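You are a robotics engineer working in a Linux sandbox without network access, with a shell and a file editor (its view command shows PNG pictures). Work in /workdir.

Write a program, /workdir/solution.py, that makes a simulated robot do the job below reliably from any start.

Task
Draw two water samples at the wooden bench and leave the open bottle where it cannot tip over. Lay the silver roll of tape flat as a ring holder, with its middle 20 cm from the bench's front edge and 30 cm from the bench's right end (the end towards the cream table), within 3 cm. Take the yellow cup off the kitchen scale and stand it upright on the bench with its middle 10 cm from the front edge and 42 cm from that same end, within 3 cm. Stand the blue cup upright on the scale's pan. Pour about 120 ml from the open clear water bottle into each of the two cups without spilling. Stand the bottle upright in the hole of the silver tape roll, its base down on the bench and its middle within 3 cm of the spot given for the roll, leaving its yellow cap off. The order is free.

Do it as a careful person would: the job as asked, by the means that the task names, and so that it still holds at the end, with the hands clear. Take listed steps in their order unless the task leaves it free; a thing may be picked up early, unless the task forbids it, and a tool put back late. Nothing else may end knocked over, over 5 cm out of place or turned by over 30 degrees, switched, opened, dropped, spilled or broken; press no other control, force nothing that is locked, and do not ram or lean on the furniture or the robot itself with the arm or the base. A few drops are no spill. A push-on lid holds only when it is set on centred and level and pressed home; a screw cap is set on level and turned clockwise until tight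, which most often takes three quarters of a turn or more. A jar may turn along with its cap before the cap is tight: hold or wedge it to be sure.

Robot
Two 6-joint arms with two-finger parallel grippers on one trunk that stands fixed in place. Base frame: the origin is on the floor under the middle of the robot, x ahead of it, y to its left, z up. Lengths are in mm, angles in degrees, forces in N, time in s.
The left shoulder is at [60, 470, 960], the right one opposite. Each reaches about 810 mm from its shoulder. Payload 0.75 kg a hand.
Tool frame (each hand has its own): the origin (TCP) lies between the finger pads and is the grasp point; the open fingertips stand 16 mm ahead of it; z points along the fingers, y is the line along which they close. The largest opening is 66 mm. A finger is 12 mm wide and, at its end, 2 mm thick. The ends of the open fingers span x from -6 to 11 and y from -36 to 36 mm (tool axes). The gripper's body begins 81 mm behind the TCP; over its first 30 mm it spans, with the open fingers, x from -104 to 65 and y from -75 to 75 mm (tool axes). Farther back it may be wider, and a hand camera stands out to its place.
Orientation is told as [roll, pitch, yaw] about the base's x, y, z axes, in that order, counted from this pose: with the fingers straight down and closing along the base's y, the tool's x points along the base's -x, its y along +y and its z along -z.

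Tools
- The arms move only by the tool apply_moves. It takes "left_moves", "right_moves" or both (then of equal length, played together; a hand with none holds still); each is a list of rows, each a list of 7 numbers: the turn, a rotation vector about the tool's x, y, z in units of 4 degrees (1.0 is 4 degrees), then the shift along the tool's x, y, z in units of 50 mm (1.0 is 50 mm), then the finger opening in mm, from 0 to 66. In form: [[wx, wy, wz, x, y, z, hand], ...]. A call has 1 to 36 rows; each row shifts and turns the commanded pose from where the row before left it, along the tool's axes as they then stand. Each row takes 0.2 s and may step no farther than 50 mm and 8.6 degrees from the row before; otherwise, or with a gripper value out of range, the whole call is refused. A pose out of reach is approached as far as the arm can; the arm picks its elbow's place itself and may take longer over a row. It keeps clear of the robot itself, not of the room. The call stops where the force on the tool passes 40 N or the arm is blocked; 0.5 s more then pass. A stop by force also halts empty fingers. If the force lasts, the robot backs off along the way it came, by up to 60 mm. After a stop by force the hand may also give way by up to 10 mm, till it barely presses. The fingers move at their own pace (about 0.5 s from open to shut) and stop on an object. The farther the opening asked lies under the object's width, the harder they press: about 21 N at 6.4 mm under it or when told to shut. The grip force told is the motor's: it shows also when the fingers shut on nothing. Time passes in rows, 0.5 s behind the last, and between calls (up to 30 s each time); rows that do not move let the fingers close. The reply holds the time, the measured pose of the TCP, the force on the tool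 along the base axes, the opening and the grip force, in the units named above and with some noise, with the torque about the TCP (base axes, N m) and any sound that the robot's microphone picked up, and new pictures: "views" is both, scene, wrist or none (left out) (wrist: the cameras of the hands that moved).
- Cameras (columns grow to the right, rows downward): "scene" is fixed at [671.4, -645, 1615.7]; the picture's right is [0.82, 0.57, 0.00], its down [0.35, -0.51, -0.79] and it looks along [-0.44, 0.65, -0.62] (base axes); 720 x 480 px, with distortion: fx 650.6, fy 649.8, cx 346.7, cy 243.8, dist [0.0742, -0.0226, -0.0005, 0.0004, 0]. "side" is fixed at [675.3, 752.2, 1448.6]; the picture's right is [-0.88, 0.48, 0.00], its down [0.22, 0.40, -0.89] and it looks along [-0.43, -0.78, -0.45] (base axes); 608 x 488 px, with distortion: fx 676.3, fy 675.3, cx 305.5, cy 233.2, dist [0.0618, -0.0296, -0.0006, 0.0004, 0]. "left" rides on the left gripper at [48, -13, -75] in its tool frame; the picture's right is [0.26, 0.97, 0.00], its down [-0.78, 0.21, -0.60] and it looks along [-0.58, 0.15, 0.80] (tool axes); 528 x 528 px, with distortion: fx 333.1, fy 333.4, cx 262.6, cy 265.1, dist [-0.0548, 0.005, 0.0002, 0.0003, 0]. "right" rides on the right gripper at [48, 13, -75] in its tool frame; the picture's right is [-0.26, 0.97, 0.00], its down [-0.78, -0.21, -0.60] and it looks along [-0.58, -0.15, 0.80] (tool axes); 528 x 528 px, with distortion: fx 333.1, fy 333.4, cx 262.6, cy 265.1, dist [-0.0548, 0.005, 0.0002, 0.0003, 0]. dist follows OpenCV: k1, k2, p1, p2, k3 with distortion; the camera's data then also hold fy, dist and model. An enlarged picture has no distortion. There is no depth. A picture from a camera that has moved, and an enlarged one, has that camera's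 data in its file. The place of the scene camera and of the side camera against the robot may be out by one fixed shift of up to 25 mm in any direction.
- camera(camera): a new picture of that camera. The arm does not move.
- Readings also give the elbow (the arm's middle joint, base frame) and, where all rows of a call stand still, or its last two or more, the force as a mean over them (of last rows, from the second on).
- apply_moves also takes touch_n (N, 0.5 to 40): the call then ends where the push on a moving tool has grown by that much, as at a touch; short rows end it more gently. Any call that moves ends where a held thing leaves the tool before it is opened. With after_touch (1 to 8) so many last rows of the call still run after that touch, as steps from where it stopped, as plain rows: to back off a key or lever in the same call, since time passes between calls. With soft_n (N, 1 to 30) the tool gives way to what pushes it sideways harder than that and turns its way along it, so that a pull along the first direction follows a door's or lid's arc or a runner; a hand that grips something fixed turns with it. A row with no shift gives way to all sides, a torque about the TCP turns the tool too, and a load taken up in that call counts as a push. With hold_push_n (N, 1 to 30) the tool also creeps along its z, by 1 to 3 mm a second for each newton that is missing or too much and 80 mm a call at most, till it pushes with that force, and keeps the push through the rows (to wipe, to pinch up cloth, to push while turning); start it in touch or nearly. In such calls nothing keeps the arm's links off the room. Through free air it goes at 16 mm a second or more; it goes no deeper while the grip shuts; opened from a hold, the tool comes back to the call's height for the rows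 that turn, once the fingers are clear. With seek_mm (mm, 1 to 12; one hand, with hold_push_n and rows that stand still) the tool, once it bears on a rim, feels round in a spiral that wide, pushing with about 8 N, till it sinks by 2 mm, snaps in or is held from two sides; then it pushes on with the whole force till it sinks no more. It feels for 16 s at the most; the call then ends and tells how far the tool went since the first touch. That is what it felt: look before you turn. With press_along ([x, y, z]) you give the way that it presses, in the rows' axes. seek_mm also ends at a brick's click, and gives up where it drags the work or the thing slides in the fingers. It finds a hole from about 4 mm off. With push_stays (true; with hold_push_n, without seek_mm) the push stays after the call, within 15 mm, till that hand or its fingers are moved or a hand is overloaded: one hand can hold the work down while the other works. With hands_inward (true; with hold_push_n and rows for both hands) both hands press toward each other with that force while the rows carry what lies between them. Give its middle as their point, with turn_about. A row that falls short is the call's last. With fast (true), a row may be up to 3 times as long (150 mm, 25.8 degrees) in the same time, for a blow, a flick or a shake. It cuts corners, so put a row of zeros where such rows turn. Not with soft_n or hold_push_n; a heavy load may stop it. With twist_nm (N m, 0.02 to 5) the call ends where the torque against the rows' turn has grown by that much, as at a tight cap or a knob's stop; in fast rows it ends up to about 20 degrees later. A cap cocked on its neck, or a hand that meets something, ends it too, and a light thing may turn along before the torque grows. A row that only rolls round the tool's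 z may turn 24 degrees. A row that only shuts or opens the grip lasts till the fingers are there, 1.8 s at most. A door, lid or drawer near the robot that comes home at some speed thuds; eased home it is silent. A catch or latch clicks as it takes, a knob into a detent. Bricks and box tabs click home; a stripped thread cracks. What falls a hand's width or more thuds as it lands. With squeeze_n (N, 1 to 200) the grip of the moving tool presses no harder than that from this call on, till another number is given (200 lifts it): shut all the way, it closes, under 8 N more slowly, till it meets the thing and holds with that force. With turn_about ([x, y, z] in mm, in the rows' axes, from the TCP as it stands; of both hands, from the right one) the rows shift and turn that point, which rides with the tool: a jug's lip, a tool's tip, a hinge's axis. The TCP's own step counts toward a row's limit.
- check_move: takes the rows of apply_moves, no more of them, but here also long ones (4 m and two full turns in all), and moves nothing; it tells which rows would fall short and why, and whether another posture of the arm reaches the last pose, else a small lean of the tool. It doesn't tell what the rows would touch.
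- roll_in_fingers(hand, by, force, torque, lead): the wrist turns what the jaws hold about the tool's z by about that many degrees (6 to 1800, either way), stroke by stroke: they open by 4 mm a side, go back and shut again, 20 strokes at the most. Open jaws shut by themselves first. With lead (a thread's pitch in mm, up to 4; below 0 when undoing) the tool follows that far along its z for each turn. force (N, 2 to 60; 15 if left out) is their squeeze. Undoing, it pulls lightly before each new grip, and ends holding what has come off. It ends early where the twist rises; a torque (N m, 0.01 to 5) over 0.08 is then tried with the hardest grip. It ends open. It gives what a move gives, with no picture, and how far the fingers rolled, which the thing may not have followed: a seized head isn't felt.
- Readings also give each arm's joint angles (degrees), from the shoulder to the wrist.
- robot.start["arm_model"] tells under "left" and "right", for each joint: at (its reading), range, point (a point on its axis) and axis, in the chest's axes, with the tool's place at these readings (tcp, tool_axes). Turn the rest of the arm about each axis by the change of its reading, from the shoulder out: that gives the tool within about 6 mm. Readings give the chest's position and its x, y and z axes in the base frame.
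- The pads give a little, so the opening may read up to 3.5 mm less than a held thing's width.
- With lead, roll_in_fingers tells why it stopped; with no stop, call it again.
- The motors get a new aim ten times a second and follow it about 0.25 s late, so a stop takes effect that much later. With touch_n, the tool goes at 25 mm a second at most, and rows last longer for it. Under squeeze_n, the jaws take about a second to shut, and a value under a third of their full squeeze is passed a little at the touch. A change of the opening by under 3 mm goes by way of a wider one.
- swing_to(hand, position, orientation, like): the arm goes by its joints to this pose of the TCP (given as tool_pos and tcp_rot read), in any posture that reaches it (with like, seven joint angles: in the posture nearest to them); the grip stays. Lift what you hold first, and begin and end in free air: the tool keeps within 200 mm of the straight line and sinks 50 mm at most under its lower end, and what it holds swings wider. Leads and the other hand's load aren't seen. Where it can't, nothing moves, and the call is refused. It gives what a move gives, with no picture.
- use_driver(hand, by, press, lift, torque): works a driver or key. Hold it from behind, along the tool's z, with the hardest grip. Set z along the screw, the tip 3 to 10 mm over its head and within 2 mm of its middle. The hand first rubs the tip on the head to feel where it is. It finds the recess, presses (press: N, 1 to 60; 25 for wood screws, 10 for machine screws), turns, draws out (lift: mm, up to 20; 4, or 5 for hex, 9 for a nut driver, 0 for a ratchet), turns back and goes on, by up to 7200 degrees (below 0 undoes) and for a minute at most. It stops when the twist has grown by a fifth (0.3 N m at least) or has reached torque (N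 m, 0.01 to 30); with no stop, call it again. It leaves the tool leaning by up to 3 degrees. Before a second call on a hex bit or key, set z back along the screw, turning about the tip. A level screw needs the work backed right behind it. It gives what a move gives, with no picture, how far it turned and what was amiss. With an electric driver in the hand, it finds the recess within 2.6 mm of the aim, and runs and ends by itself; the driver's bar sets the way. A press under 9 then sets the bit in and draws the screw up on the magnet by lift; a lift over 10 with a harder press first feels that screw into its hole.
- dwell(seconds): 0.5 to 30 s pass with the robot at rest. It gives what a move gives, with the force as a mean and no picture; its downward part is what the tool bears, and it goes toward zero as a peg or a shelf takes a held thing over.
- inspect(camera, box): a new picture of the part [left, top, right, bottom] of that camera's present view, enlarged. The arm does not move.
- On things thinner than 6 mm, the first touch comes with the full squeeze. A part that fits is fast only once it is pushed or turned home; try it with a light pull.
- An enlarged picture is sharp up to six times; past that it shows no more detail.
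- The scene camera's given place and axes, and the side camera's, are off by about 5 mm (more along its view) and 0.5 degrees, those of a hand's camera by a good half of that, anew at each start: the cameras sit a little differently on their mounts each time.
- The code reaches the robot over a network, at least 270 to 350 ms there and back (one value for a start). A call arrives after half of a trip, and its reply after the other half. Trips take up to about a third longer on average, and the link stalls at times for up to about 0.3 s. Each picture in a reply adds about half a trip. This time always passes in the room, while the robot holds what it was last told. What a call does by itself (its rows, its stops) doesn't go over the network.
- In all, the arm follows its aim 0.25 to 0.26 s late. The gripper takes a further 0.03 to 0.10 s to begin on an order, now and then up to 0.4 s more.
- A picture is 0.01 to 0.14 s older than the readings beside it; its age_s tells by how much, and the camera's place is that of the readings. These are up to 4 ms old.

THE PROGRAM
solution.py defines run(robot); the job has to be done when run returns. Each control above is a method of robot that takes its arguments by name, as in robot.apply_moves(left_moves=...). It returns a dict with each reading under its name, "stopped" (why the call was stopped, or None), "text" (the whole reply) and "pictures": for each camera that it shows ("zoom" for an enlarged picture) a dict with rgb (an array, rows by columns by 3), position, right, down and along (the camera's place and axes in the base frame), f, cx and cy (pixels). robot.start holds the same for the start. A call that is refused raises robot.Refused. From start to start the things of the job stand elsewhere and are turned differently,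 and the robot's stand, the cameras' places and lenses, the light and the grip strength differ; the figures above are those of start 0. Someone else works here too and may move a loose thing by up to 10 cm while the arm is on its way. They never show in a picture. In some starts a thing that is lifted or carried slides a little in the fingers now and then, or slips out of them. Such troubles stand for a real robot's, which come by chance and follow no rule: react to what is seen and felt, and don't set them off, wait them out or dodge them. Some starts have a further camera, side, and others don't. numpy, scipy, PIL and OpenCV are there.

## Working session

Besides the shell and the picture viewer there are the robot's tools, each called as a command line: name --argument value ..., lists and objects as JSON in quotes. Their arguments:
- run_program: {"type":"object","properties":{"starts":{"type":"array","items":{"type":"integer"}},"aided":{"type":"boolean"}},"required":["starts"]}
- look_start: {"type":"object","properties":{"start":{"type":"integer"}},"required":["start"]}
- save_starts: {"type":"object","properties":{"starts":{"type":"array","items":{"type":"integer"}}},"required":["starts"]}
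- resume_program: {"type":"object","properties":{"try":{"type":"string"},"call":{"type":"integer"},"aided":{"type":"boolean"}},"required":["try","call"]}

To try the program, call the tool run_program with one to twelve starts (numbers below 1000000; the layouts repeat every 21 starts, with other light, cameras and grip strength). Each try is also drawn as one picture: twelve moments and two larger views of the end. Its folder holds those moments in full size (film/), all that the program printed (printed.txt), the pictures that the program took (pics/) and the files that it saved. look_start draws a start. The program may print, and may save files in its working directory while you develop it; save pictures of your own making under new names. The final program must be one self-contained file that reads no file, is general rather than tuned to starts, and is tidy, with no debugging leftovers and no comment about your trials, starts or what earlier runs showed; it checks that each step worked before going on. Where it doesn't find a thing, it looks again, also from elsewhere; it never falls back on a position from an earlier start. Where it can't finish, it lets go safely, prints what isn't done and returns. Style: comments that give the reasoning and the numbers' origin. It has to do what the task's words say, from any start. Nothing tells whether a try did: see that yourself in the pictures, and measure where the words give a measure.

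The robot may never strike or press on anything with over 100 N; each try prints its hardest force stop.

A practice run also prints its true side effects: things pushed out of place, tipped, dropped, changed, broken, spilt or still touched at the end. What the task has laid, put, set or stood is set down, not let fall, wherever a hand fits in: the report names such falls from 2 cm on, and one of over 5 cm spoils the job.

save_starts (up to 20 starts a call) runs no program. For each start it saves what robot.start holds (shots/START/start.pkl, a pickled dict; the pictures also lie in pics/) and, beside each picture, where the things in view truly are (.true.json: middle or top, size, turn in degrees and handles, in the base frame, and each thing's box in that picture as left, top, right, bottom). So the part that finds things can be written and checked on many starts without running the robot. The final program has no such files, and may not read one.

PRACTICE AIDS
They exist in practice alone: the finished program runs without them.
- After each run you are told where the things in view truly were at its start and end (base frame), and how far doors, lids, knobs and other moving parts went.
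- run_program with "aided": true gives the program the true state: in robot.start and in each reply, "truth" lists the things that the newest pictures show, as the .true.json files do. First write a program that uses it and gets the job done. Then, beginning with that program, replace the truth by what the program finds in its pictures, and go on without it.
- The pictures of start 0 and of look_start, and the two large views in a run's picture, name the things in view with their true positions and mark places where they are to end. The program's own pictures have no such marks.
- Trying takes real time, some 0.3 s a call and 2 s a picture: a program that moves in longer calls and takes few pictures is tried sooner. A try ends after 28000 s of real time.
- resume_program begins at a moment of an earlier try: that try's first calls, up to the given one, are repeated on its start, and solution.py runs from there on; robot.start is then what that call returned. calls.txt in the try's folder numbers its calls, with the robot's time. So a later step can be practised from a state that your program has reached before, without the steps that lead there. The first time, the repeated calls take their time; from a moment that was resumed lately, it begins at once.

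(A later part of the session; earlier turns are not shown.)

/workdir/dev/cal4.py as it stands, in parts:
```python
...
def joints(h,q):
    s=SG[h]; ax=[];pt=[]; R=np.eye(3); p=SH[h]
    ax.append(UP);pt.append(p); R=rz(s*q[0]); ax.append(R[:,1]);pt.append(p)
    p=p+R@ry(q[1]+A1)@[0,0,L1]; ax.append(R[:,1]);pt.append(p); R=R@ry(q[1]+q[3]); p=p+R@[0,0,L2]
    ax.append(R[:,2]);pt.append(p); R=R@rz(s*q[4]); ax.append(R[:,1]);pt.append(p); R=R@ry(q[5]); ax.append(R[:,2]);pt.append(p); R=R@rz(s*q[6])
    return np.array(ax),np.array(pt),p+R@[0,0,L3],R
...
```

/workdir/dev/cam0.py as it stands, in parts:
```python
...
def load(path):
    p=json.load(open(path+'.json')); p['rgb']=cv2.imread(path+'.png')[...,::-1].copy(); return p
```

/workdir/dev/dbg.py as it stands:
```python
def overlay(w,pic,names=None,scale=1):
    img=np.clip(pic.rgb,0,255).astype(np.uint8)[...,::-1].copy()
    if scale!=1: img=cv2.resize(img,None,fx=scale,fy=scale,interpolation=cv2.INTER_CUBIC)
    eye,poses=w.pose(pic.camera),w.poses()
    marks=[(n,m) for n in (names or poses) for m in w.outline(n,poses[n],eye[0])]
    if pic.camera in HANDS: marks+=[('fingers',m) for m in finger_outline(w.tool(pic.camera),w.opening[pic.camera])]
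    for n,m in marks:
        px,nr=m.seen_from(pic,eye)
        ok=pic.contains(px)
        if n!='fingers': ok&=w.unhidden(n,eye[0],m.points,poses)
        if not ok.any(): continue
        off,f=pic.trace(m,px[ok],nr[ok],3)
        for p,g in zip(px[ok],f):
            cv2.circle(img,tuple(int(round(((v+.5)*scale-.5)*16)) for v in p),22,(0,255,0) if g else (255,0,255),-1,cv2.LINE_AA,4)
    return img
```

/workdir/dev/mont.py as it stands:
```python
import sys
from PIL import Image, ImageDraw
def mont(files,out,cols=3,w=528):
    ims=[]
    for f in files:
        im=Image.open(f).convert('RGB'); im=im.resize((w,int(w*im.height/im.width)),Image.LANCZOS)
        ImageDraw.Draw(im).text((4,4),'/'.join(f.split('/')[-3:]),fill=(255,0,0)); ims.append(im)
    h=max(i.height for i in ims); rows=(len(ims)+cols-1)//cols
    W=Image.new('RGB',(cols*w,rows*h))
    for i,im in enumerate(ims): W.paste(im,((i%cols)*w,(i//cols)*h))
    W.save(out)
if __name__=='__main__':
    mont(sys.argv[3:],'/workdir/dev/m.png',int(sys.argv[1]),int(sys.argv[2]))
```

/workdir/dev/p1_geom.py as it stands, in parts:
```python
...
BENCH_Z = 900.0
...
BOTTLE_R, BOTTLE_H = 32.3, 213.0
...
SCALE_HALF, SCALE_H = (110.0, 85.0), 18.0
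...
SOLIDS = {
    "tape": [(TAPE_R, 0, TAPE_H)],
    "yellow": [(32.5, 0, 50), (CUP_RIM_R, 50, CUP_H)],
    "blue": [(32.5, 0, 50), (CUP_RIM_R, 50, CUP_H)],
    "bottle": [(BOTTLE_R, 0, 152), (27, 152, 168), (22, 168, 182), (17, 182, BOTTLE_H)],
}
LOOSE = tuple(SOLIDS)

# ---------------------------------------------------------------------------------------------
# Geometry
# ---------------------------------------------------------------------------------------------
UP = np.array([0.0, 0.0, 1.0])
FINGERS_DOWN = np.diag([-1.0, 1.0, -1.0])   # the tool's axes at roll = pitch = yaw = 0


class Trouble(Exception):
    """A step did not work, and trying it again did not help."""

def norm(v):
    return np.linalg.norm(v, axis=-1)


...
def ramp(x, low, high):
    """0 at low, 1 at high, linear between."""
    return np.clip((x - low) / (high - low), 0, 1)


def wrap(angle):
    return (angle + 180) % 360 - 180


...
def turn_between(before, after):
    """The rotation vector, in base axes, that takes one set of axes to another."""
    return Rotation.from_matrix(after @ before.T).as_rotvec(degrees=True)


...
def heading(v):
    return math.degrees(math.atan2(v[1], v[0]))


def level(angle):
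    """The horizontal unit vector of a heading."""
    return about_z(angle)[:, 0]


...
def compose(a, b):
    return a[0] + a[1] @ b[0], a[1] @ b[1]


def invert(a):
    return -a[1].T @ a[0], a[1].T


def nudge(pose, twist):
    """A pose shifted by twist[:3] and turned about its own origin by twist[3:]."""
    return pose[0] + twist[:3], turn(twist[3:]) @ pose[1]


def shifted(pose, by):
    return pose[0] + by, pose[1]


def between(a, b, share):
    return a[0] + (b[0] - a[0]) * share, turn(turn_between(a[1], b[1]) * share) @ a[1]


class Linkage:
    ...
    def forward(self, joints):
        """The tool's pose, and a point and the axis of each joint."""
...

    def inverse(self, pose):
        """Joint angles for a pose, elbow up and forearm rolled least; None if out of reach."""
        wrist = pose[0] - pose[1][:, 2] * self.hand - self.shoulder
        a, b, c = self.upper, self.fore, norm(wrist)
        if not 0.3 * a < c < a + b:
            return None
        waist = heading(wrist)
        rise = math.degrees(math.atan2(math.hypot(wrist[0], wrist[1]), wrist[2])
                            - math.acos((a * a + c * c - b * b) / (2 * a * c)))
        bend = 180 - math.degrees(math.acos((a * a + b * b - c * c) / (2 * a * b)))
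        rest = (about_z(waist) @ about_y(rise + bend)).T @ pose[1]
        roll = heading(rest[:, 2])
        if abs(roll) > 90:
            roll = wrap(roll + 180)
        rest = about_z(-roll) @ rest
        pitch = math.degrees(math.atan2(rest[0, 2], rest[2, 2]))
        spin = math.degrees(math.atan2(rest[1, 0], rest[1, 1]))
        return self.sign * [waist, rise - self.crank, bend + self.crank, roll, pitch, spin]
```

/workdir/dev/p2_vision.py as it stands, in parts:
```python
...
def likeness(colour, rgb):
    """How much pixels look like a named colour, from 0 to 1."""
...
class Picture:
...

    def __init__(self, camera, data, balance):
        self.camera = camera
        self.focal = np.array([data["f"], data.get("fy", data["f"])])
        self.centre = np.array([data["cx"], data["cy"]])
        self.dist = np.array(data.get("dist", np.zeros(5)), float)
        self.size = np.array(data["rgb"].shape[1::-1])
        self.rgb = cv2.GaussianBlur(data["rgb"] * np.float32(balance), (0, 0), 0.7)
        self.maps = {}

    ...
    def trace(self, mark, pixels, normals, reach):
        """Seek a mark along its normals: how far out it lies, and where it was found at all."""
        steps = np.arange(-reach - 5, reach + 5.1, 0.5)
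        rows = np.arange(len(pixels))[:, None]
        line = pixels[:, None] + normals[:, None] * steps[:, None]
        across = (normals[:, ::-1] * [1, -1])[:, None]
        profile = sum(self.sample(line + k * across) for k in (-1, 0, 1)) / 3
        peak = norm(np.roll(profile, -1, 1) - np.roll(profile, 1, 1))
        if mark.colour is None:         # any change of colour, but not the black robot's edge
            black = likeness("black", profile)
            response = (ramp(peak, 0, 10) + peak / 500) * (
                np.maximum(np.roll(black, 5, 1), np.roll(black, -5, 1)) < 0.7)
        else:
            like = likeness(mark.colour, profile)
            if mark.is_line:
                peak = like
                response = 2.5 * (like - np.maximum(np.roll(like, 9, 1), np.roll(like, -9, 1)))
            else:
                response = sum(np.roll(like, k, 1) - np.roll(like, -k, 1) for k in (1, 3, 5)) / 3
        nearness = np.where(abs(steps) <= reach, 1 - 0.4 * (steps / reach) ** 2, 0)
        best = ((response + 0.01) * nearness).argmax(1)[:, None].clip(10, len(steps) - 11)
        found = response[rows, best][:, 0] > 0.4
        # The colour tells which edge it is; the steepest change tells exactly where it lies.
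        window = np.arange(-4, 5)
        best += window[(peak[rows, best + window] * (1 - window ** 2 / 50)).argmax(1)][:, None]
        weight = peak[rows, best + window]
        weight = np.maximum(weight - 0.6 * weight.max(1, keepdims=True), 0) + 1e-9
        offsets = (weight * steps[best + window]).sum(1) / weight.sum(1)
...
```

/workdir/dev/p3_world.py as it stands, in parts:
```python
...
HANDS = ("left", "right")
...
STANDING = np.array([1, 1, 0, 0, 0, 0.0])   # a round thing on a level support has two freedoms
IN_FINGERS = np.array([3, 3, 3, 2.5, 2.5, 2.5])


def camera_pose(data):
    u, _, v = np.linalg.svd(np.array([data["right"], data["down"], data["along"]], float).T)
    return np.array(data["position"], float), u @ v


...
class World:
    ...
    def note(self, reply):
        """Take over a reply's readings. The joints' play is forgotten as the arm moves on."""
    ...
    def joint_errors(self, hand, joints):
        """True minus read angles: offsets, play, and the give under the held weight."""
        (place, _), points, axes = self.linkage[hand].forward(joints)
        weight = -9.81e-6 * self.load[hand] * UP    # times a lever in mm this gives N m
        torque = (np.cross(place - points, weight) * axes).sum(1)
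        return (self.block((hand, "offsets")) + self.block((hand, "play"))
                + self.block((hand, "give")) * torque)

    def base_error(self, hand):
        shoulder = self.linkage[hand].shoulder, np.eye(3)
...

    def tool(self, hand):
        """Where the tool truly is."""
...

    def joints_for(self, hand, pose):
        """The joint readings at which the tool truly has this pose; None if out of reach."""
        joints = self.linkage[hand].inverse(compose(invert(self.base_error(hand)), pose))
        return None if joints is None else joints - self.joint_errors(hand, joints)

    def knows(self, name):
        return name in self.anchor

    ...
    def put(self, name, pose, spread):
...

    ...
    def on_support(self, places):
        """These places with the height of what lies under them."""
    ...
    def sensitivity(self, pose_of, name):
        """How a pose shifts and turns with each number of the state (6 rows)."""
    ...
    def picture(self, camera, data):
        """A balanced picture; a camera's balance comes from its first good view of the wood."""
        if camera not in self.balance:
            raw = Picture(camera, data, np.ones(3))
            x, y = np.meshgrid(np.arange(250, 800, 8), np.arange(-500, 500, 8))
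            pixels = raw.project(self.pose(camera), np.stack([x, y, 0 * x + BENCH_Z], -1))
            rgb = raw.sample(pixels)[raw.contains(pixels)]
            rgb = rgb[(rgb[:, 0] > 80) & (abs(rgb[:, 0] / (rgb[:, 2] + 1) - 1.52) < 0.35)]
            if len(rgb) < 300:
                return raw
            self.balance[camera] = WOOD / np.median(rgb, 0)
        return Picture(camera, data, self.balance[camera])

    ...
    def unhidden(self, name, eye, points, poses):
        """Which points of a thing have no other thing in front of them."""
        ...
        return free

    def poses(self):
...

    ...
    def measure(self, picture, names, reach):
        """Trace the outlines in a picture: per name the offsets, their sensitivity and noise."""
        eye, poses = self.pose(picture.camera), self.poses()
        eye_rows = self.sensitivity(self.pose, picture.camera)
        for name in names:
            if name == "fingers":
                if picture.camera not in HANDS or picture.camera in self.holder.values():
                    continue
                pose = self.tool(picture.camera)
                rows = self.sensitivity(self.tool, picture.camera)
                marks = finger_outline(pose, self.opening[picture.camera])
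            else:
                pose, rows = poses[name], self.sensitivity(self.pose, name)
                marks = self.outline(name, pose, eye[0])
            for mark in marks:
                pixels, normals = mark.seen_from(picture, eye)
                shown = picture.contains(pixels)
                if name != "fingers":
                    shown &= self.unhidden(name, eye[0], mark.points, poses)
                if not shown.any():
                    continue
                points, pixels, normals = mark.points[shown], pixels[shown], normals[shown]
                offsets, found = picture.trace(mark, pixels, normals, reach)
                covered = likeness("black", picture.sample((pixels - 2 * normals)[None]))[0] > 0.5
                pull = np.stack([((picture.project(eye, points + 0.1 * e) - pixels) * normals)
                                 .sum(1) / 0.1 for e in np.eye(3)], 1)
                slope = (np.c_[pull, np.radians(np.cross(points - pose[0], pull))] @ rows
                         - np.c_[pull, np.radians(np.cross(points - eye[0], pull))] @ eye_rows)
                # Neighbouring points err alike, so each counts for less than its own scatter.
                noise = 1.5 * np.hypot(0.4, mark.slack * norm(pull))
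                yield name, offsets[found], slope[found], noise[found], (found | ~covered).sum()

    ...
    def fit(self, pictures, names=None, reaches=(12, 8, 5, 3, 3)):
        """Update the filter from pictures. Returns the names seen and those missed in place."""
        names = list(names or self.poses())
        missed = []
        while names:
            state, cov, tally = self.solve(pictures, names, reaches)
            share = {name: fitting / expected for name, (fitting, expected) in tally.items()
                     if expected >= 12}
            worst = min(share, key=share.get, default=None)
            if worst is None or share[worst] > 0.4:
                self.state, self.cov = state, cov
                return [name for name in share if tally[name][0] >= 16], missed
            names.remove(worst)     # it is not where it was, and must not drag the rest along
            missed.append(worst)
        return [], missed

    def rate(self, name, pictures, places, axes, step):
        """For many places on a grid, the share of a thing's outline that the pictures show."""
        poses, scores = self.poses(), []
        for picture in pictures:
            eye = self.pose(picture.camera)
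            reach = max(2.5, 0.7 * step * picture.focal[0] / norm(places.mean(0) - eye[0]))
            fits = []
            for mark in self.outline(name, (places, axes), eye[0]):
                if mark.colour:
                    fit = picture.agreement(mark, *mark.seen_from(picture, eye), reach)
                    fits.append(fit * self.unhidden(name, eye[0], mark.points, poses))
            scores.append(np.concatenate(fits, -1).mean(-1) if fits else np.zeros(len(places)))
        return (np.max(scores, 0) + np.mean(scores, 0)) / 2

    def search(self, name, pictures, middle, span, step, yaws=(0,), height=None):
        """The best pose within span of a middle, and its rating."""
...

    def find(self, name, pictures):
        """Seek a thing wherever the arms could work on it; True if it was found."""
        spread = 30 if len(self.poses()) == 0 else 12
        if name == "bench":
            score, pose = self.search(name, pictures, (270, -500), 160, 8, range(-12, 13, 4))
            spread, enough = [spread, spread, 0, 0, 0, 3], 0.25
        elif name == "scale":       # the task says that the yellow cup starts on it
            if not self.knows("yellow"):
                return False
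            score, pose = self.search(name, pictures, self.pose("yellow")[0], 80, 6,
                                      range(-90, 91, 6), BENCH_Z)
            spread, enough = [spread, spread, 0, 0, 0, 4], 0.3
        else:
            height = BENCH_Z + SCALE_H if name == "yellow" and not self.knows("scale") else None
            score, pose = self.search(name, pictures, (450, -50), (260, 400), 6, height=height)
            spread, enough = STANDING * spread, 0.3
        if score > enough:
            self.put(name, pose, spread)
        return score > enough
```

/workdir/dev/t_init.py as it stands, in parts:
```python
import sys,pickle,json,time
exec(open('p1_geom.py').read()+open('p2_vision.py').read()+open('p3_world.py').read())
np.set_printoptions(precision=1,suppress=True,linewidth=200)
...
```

```bash
cd /workdir/dev; cat > t_x.py <<'E'
exec(open('t_init.py').read().split("if __name__")[0]+open('dbg.py').read())
np.set_printoptions(precision=2)
log=pickle.load(open('../runs/006_start2/log.pkl','rb'))
for i,r in enumerate(log):
    w,p=pickle.load(open(f'w19_2.pkl','rb')); w.note(r); p=w.picture('left',r['pictures']['left'])
    cv2.imwrite(f'o_x{i}.png',overlay(w,p))
    f=compose(invert(w.linkage['left'].forward(w.joints['left'])[0]),w.read['left'])
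    print(r['tag'],r['left_joint angles'],r['left_ft_force'],r['left_wrist_torque'],f[0],turn_between(np.eye(3),f[1]),r['left_elbow'])
E
python3 t_x.py; cd ..;  python3 dev/mont.py 3 400 dev/o_x[0-8].png
```

```text
first [48.1, -16.5, 0.0, 142.1, -1.7, -15.1, 1.8] [0.4, -1.1, 8.8] [0.24, 0.19, -0.02] [-0.19 -0.34  0.35] [-0.   -0.11 -0.05] [40.3, 491.8, 1263.1]
dwell [48.0, -16.3, 0.0, 142.3, -0.3, -15.7, 0.3] [1.2, 1.7, 7.2] [0.28, 0.24, 0.0] [-0.41  0.18  0.25] [ 0.04 -0.1  -0.13] [43.7, 487.1, 1263.3]
still [48.0, -16.3, 0.0, 142.3, 0.2, -15.8, 0.0] [0.8, 2.6, 6.8] [0.24, 0.15, -0.04] [0.61 0.26 0.17] [-0.01 -0.   -0.01] [43.7, 487.1, 1263.3]
back [48.1, -19.7, 0.0, 144.8, 0.8, -13.9, -0.5] [10.0, -11.2, -3.2] [-0.27, -0.18, 0.01] [0.11 0.37 0.16] [-0.05 -0.   -0.01] [30.1, 506.1, 1263.5]
y+ [42.5, -19.7, 0.0, 144.8, -21.2, -14.4, 18.5] [7.8, -8.3, -1.7] [0.26, 0.21, 0.16] [ 0.24 -0.19  0.32] [0.04 0.05 0.01] [28.4, 500.6, 1263.0]
y- [47.8, -19.9, 0.0, 144.9, -0.3, -13.7, 0.4] [8.0, -6.6, -4.0] [-0.03, -0.08, -0.08] [0.68 0.21 0.21] [-0.04 -0.   -0.07] [28.3, 502.1, 1261.0]
roll+ [48.0, -19.9, 0.0, 145.0, 1.1, -13.5, -12.8] [6.5, -4.3, -4.6] [0.05, 0.02, -0.05] [-0.13 -0.02  0.05] [ 0.01 -0.09 -0.03] [28.3, 502.1, 1261.0]
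roll- [48.0, -20.0, 0.0, 145.0, -0.2, -13.5, 12.2] [3.5, -2.6, -4.5] [-0.05, -0.17, -0.02] [0.15 0.19 0.01] [-0.06  0.01  0.  ] [30.5, 504.9, 1261.2]
roll0 [48.0, -20.0, 0.0, 145.0, 0.8, -13.4, -0.7] [6.3, -4.6, -3.7] [-0.05, -0.11, -0.05] [-0.11  0.2   0.14] [-0.  -0.1  0. ] [30.5, 504.9, 1261.2]
```

View /workdir/dev/m.png

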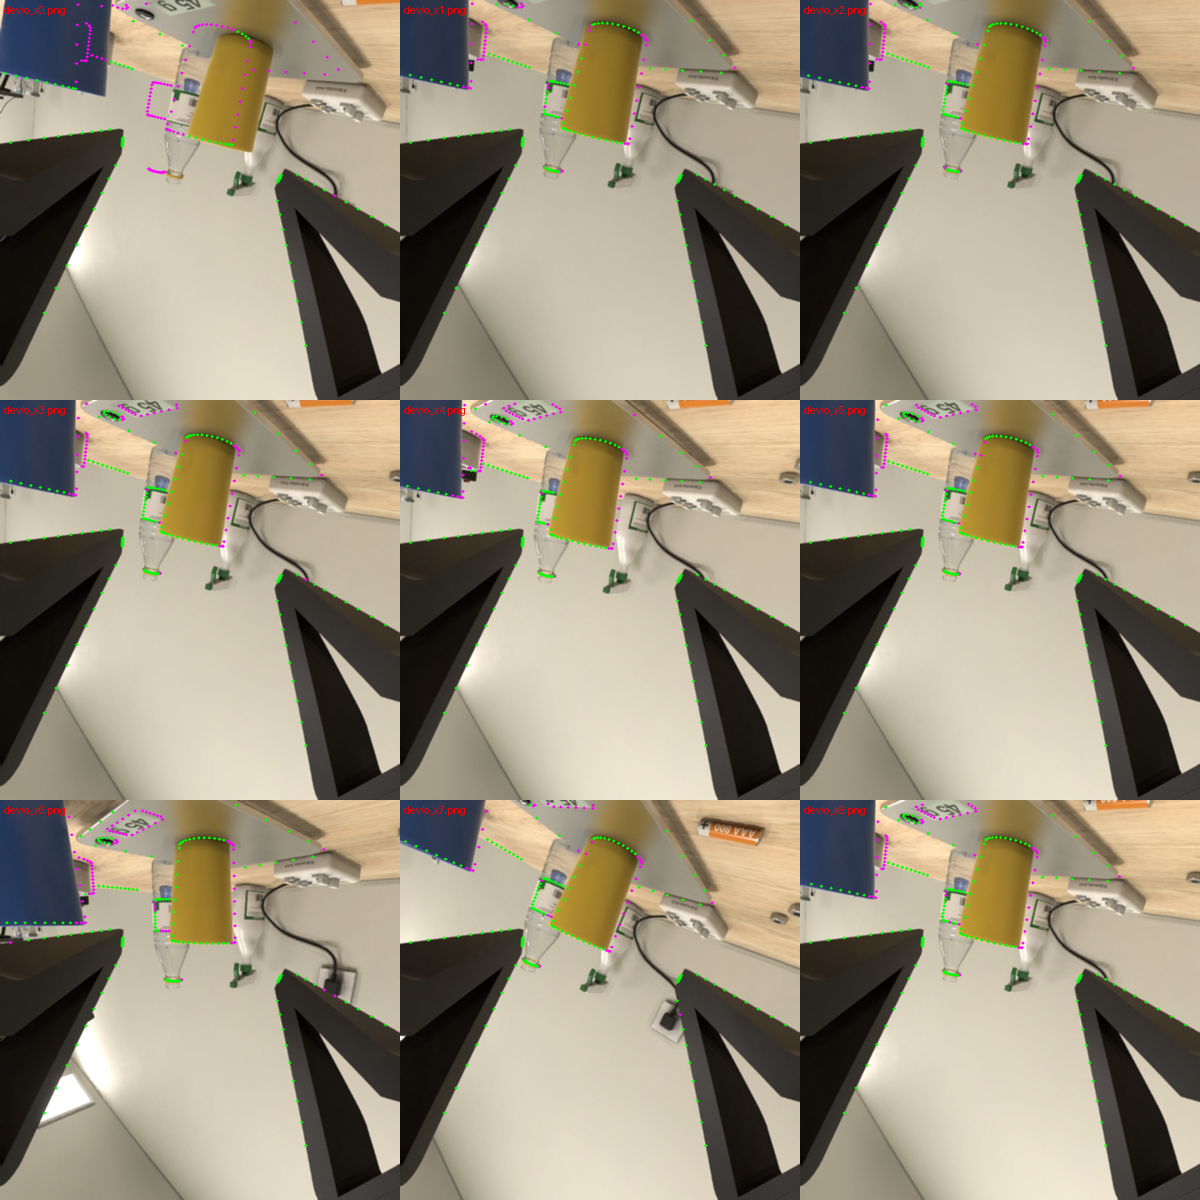

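```bash
cd /workdir/dev; python3 - <<'E'
def sub(f,a,b):
    s=open(f).read(); assert s.count(a)==1,(f,a,s.count(a)); open(f,'w').write(s.replace(a,b))
sub('p1_geom.py','''    def inverse(self, pose):
        """Joint angles for a pose, elbow up and forearm rolled least; None if out of reach."""''','''    def inverse(self, pose, near):
        """Joint angles for a pose, elbow up and forearm rolled near this; None if out of reach."""''')
sub('p1_geom.py','''        if abs(roll) > 90:''','''        if abs(wrap(roll - near * self.sign[3])) > 90:''')
sub('p1_geom.py','''LOOSE = tuple(SOLIDS)
''','''LOOSE = tuple(SOLIDS)

# Balls (x, y, z, radius in the tool's axes) that cover the gripper as described and as seen in
# the fixed cameras. A finger's y counts from its pad, the hand camera's toward its own side.
OPEN = 66.0
FINGER_BALLS = np.array([(3, 1, 13, 5), (2, 5, 0, 9), (0, 10, -20, 15), (-3, 15, -42, 20),
                         (-3, 17, -62, 22.0)])
BODY_BALLS = np.array([(0, -52, -88, 28), (0, 0, -88, 30), (0, 52, -88, 28), (-48, 0, -110, 30),
                       (-78, 0, -110, 30), (0, 0, -125, 38), (0, 0, -165, 38.0)])
HAND_CAMERA_R, LINK_R = 20.0, 38.0
''')
sub('p2_vision.py','''    def __init__(self, camera, data, balance):
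        self.camera = camera
''','''    def __init__(self, camera, data, balance):
        self.camera, self.eye = camera, None
''')
sub('p2_vision.py','''        """Seek a mark along its normals: how far out it lies, and where it was found at all."""''',
'''        """Seek a mark along its normals: how many of them out it lies, and where it was found."""''')
sub('p2_vision.py','''        if mark.colour is None:         # any change of colour, but not the black robot's edge
            black = likeness("black", profile)
            response = (ramp(peak, 0, 10) + peak / 500) * (
                np.maximum(np.roll(black, 5, 1), np.roll(black, -5, 1)) < 0.7)
        else:
            like = likeness(mark.colour, profile)
            if mark.is_line:
                peak = like
                response = 2.5 * (like - np.maximum(np.roll(like, 9, 1), np.roll(like, -9, 1)))
            else:
                response = sum(np.roll(like, k, 1) - np.roll(like, -k, 1) for k in (1, 3, 5)) / 3
''','''        # Where glare washes the colour out, any edge will do, except for the black robot's.
        black = likeness("black", profile)
        response = (0.45 * ramp(peak, 0, 9) + peak / 1000) * (
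            np.maximum(np.roll(black, 5, 1), np.roll(black, -5, 1)) < 0.7)
        if mark.is_line:
            peak = likeness(mark.colour, profile)
            response = 2.5 * (peak - np.maximum(np.roll(peak, 9, 1), np.roll(peak, -9, 1)))
        elif mark.colour:
            like = likeness(mark.colour, profile)
            step = sum(np.roll(like, k, 1) - np.roll(like, -k, 1) for k in (1, 3, 5)) / 3
            response = np.maximum(response * (step > -0.1), step)
''')
f='p3_world.py'
sub(f,'''    def joints_for(self, hand, pose):
        """The joint readings at which the tool truly has this pose; None if out of reach."""
        joints = self.linkage[hand].inverse(compose(invert(self.base_error(hand)), pose))
        return None if joints is None else joints - self.joint_errors(hand, joints)
''','''    def joints_for(self, hand, pose, near):
        """The joint readings at which the tool truly has this pose; None if out of reach."""
        joints = self.linkage[hand].inverse(compose(invert(self.base_error(hand)), pose), near)
        return None if joints is None else joints - self.joint_errors(hand, joints)

    def balls(self, hand, pose=None, opening=None):
        """Middles and radii of balls that cover an arm, now or at another pose of its tool."""
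        pose = pose or self.tool(hand)
        finger = FINGER_BALLS + [0, (self.opening[hand] if opening is None else opening) / 2, 0, 0]
        local = np.vstack([finger, finger * [1, -1, 1, 1], BODY_BALLS,
                           np.r_[self.anchor[hand][0] - 5 * UP, HAND_CAMERA_R]])
        linkage = self.linkage[hand]
        joints = linkage.inverse(pose, 0)
        shoulder, _, elbow, wrist = linkage.forward(
            self.joints[hand] if joints is None else joints)[1][:4]
        links = np.vstack([np.linspace(elbow, shoulder, 4, False), np.linspace(wrist, elbow, 6)])
        return (np.vstack([pose[0] + local[:, :3] @ pose[1].T, links]),
                np.r_[local[:, 3], np.full(len(links), LINK_R)])
''')
sub(f,'''        """A balanced picture; a camera's balance comes from its first good view of the wood."""
        if camera not in self.balance:
''','''        """A balanced picture; a camera's balance comes from its first good view of the wood."""
        if camera in HANDS:
            self.read[camera] = compose(camera_pose(data), invert(self.anchor[camera]))
        if camera not in self.balance:
''')
sub(f,'''        eye_rows = self.sensitivity(self.pose, picture.camera)
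        for name in names:
''','''        eye_rows = self.sensitivity(self.pose, picture.camera)
        arms = [self.balls(hand) for hand in HANDS if hand != picture.camera]
        for name in names:
''')
sub(f,'''                    shown &= self.unhidden(name, eye[0], mark.points, poses)
                if not shown.any():
                    continue
                points, pixels, normals = mark.points[shown], pixels[shown], normals[shown]
                offsets, found = picture.trace(mark, pixels, normals, reach)
''','''                    shown &= self.unhidden(name, eye[0], mark.points, poses)
                    for middles, radii in arms:
                        shown &= ~behind_balls(eye[0], mark.points, middles, radii)
                if not shown.any():
                    continue
                points, pixels, normals = mark.points[shown], pixels[shown], normals[shown]
                # Near things are traced in steps of more than a pixel, to reach as far in mm.
                grain = np.clip(0.8 * picture.focal[0] / norm(points - eye[0]).mean(), 1, 5)
                offsets, found = picture.trace(mark, pixels, grain * normals, reach)
''')
sub(f,'''                yield name, offsets[found], slope[found], noise[found], (found | ~covered).sum()''',
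'''                yield (name, offsets[found], slope[found] / grain, noise[found] / grain,
                       (found | ~covered).sum())''')
sub(f,'''            if worst is None or share[worst] > 0.4:
                self.state, self.cov = state, cov
                return [name for name in share if tally[name][0] >= 16], missed
            names.remove(worst)     # it is not where it was, and must not drag the rest along
            missed.append(worst)
        return [], missed
''','''            if worst is None or share[worst] > 0.5:
                self.state, self.cov = state, cov
                seen = [name for name in share if tally[name][0] >= 16]
                break
            names.remove(worst)     # it is not where it was, and must not drag the rest along
            missed.append(worst)
        for picture in pictures:
            picture.eye = self.pose(picture.camera)
        return seen, missed
''')
sub(f,'''        missed = []
        while names:''','''        seen, missed = [], []
        while names:''')
sub(f,'''            eye = self.pose(picture.camera)
            reach = max(2.5''','''            eye = picture.eye if picture.camera in HANDS else self.pose(picture.camera)
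            reach = max(2.5''')
s=open(f).read(); s=s[:s.index('    def find(self')]+'''    def find(self, name, pictures, span=None):
        """Seek a thing within span of its last place, or wherever the arms could work on it."""
        if name == "bench":
            score, pose = self.search(name, pictures, (270, -500), 160, 8, range(-12, 13, 4))
            spread = [20, 20, 0, 0, 0, 3]
        elif name == "scale":       # the task says that the yellow cup starts on it
            middle = self.pose("scale" if span else "yellow")[0]
            score, pose = self.search(name, pictures, middle, span or 80, 6, range(-90, 91, 6),
                                      BENCH_Z)
            spread = [20, 20, 0, 0, 0, 4]
        elif span:
            score, pose = self.search(name, pictures, self.pose(name)[0], span, 5)
            spread = STANDING * 10
        else:
            height = BENCH_Z + SCALE_H if name == "yellow" and not self.knows("scale") else None
            score, pose = self.search(name, pictures, (450, -50), (260, 400), 6, height=height)
            spread = STANDING * 40
        if score > LIKELY:
            self.put(name, pose, spread)
        return score > LIKELY

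    def forget(self, name):
        self.anchor.pop(name)
        self.holder.pop(name, None)


'''
s=s.replace('IN_FINGERS = np.array([3, 3, 3, 2.5, 2.5, 2.5])\n','IN_FINGERS = np.array([3, 3, 3, 2.5, 2.5, 2.5])\nLIKELY = 0.2            # share of an outline that must match before a place is tried out\n')
open(f,'w').write(s)
s=open('p2_vision.py').read().rstrip('\n')+'''


def behind_balls(eye, points, middles, radii):
    """Which points an arm hides from an eye."""
    rays, offsets = points - eye, middles - eye
    share = np.clip(rays @ offsets.T / (rays ** 2).sum(1)[:, None], 0, 1)
    return (norm(share[..., None] * rays[:, None] - offsets) < radii).any(1)


'''
open('p2_vision.py','w').write(s)
E
cat > p4_arm.py <<'E'
# ---------------------------------------------------------------------------------------------
# Moving an arm
# ---------------------------------------------------------------------------------------------
ROW_S, ROW_MM, ROW_DEG, MOST_ROWS = 0.2, 50.0, 4.0, 36      # the units and limits of apply_moves
REST_ROWS = 3           # the soft joints creep on for about a second after a move
ROOMY = 25.0            # more clearance than this makes a way no better
CEILING = BENCH_Z + BOTTLE_H + 30   # above this a hand passes over everything within its reach
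NO_WAY = -1000.0


def gap_to(points, pose, solid):
    """How far points are from a thing; below zero inside it."""
    local = (points - pose[0]) @ pose[1]
    radius, bottom, top = np.array(solid, float).T[..., None]
    out = norm(local[:, :2]) - radius
    over = np.maximum(bottom - local[:, 2], local[:, 2] - top)
    return np.where((out > 0) & (over > 0), np.hypot(out, over), np.maximum(out, over)).min(0)


def hull(name):
    """Points on a thing's surface, in its own axes."""
    spokes = np.array([level(a) for a in range(0, 360, 20)])
    return np.vstack([radius * spokes + h * UP for radius, bottom, top in SOLIDS[name]
                      for h in np.linspace(bottom, top, 2 + int(top - bottom) // 25)])


def way_through(poses, step=25.0):
    """Poses along straight lines through the given ones, at most step mm or step / 3 deg apart."""
    way = [poses[0]]
    for a, b in zip(poses, poses[1:]):
        count = math.ceil(max(norm(b[0] - a[0]), 3 * norm(turn_between(a[1], b[1])), 1e-6) / step)
        way += [between(a, b, (i + 1) / count) for i in range(count)]
    return way


class Arm:
    """Moves one tool to true poses, which the World turns into readings."""

    def __init__(self, robot, world, hand):
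        self.robot, self.world, self.hand = robot, world, hand
        self.other = HANDS[1 - HANDS.index(hand)]
        self.linkage = world.linkage[hand]
        self.command, self.opening = world.read[hand], OPEN
        self.stopped = None

    def pose(self):
        return self.world.tool(self.hand)

    def bearing(self, place):
        """The heading of a place from the shoulder: the wrist is straightest when aimed so."""
        return heading(place - self.linkage.shoulder)

    # ----- planning --------------------------------------------------------------------------

    def joints_along(self, way, near=0.0):
        """Joint readings along a way; None if it leaves the reach or whirls the wrist round."""
        path = []
        for pose in way:
            joints = self.world.joints_for(self.hand, pose, near)
            if joints is None or (abs(joints - self.linkage.limits.mean(1))
                                  > np.ptp(self.linkage.limits, axis=1) / 2 - 4).any():
                return None
            # Under 30 degrees the elbow is so straight that the sag cannot be taken up.
            if joints[2] < 30 or (path and abs(joints - path[-1]).max() > 60):
                return None
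            path.append(joints)
            near = joints[3]
        return path

    def clearance(self, way, opening=None, touching=(), load=None, others=None):
        """The least gap, along a way, from this arm and its load to everything else.

        touching names things that the arm may touch; load is (name, pose in the tool's axes).
        """
        world, gaps = self.world, [ROOMY]
        carried = [name for name, hand in world.holder.items() if hand == self.hand]
        if load is None and carried:
            load = carried[0], world.local(carried[0])
        things = {name: pose for name, pose in world.poses().items()
                  if name in SOLIDS and name not in (*touching, *carried, load and load[0])}
        middles, radii = map(np.concatenate, zip(*(world.balls(self.hand, pose, opening)
                                                   for pose in way)))
        for beside in others or [None]:
            far_middles, far_radii = world.balls(self.other, beside)
            gaps.append((norm(middles[:, None] - far_middles) - radii[:, None] - far_radii).min()
                        - 15)   # the arms' own planner wants more room than things need
        if load:
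            surface = np.vstack([place + hull(load[0]) @ axes.T
                                 for place, axes in (compose(pose, load[1]) for pose in way)])
            middles, radii = np.vstack([middles, surface]), np.pad(radii, (0, len(surface)))
        gaps += [(gap_to(middles, pose, SOLIDS[name]) - radii).min()
                 for name, pose in things.items()]
        floor = middles[:, 2] - radii - world.on_support(middles)[:, 2]
        return min(*gaps, floor[radii > 0].min()), floor[radii == 0].min(initial=ROOMY)

    def room(self, poses, near=0.0, **options):
        """The clearance along lines through these poses; NO_WAY if the arm can't follow them."""
        way = way_through(poses)
        if self.joints_along(way, near) is None:
            return NO_WAY
        return self.clearance(way, **options)[0]

    def above(self, pose):
        """A pose up and back from this one, from which the hand can swing over everything."""
        middles, radii = self.world.balls(self.hand, pose)
        rise = max(0, CEILING - (middles[:, 2] - radii)[:-10].min())
        inward = -level(self.bearing(pose[0]))
        options = [shifted(pose, rise * UP + back * inward) for back in range(0, 201, 25)]
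        return max(options, key=lambda high: min(self.room([pose, high]), 12))

    # ----- moving ----------------------------------------------------------------------------

    def send(self, commands, **options):
        """Command these poses, one a row. Returns False if the robot stopped on the way."""
        for first in range(0, len(commands), MOST_ROWS):
            before, rows = self.command, []
            for pose in commands[first:first + MOST_ROWS]:
                spin = before[1].T @ turn_between(before[1], pose[1]) / ROW_DEG
                shift = before[1].T @ (pose[0] - before[0]) / ROW_MM
                rows.append([*spin.tolist(), *shift.tolist(), self.opening])
                before = pose
            reply = self.robot.apply_moves(**{self.hand + "_moves": rows}, **options)
            self.world.note(reply)
            self.stopped = reply["stopped"]
            self.command = self.world.read[self.hand] if self.stopped else before
            if self.stopped:
                return False
        return True

    def move(self, *poses, speed=120.0, rest=REST_ROWS):
        """Run along lines through these poses, easing in and out; 4 mm count as one degree.

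        The command keeps its present lead over the reading, which takes up the arm's sag.
        """
        way = way_through([self.pose(), *poses], 8)
        path = self.joints_along(way, self.world.joints[self.hand][3])
        if path is None:
            raise Trouble(f"the {self.hand} arm can't reach where it has to go")
        readings = [self.linkage.forward(joints)[0] for joints in path]
        lead = np.r_[self.command[0] - readings[0][0], turn_between(readings[0][1], self.command[1])]
        lengths = np.cumsum([0] + [max(norm(b[0] - a[0]), 4 * norm(turn_between(a[1], b[1])), 1e-6)
                                   for a, b in zip(readings, readings[1:])])
        speed = min(speed, 105.0)   # at its fastest, 1.5 times this, a row stays under 8.6 degrees
        count = math.ceil(lengths[-1] / speed / ROW_S)
        share = np.arange(1, count + 1) / count
        at = np.interp(share ** 2 * (3 - 2 * share) * lengths[-1], lengths, range(len(lengths)))
        index = np.minimum(at.astype(int), len(readings) - 2)
        commands = [nudge(between(readings[i], readings[i + 1], a - i), lead)
                    for i, a in zip(index, at)]
        return self.send(commands + commands[-1:] * rest)

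    def settle(self, pose, within=1.5, tries=4):
        """Correct until the tool is there; within may differ along the tool's three axes."""
        for _ in range(tries):
            place, axes = self.pose()
            if ((abs((pose[0] - place) @ axes) < within).all()
                    and norm(turn_between(axes, pose[1])) < 0.8):
                return True
            if not self.move(pose, speed=40):
                return False
        return False

    def grip(self, opening):
        """Set the fingers, and return the opening that they read afterwards."""
        self.opening = float(opening)
        self.send([self.command] * 5)
        return self.world.opening[self.hand]

    def swing(self, pose):
        joints = self.world.joints_for(self.hand, pose, 0)
        if joints is None:
            raise Trouble(f"the {self.hand} arm can't reach where it has to go")
        self.command = self.linkage.forward(joints)[0]
        angles = Rotation.from_matrix(self.command[1] @ FINGERS_DOWN).as_euler("xyz", degrees=True)
        self.robot.swing_to(hand=self.hand, position=self.command[0].tolist(),
                            orientation=angles.tolist(), like=np.insert(joints, 2, 0).tolist())
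        self.world.note(self.robot.dwell(seconds=1.0))  # the wrist takes that long to come to rest

    def travel(self, pose):
        """Take the empty hand to a pose: straight if there is room, else over everything."""
        here, near = self.pose(), self.world.joints[self.hand][3]
        path = self.joints_along(way_through([here, pose]), near)
        wanted = min(ROOMY, self.room([here], near), self.room([pose])) - 3
        if path and abs(path[-1][3]) < 90 and self.room([here, pose], near) > wanted:
            self.move(pose)
            return
        out, back = self.above(here), self.above(pose)
        if norm(out[0] - here[0]) > 1:
            self.move(out, rest=0)
        self.swing(back)
        if norm(back[0] - pose[0]) > 1:
            self.move(pose)


E
```

```text
(no output)
```

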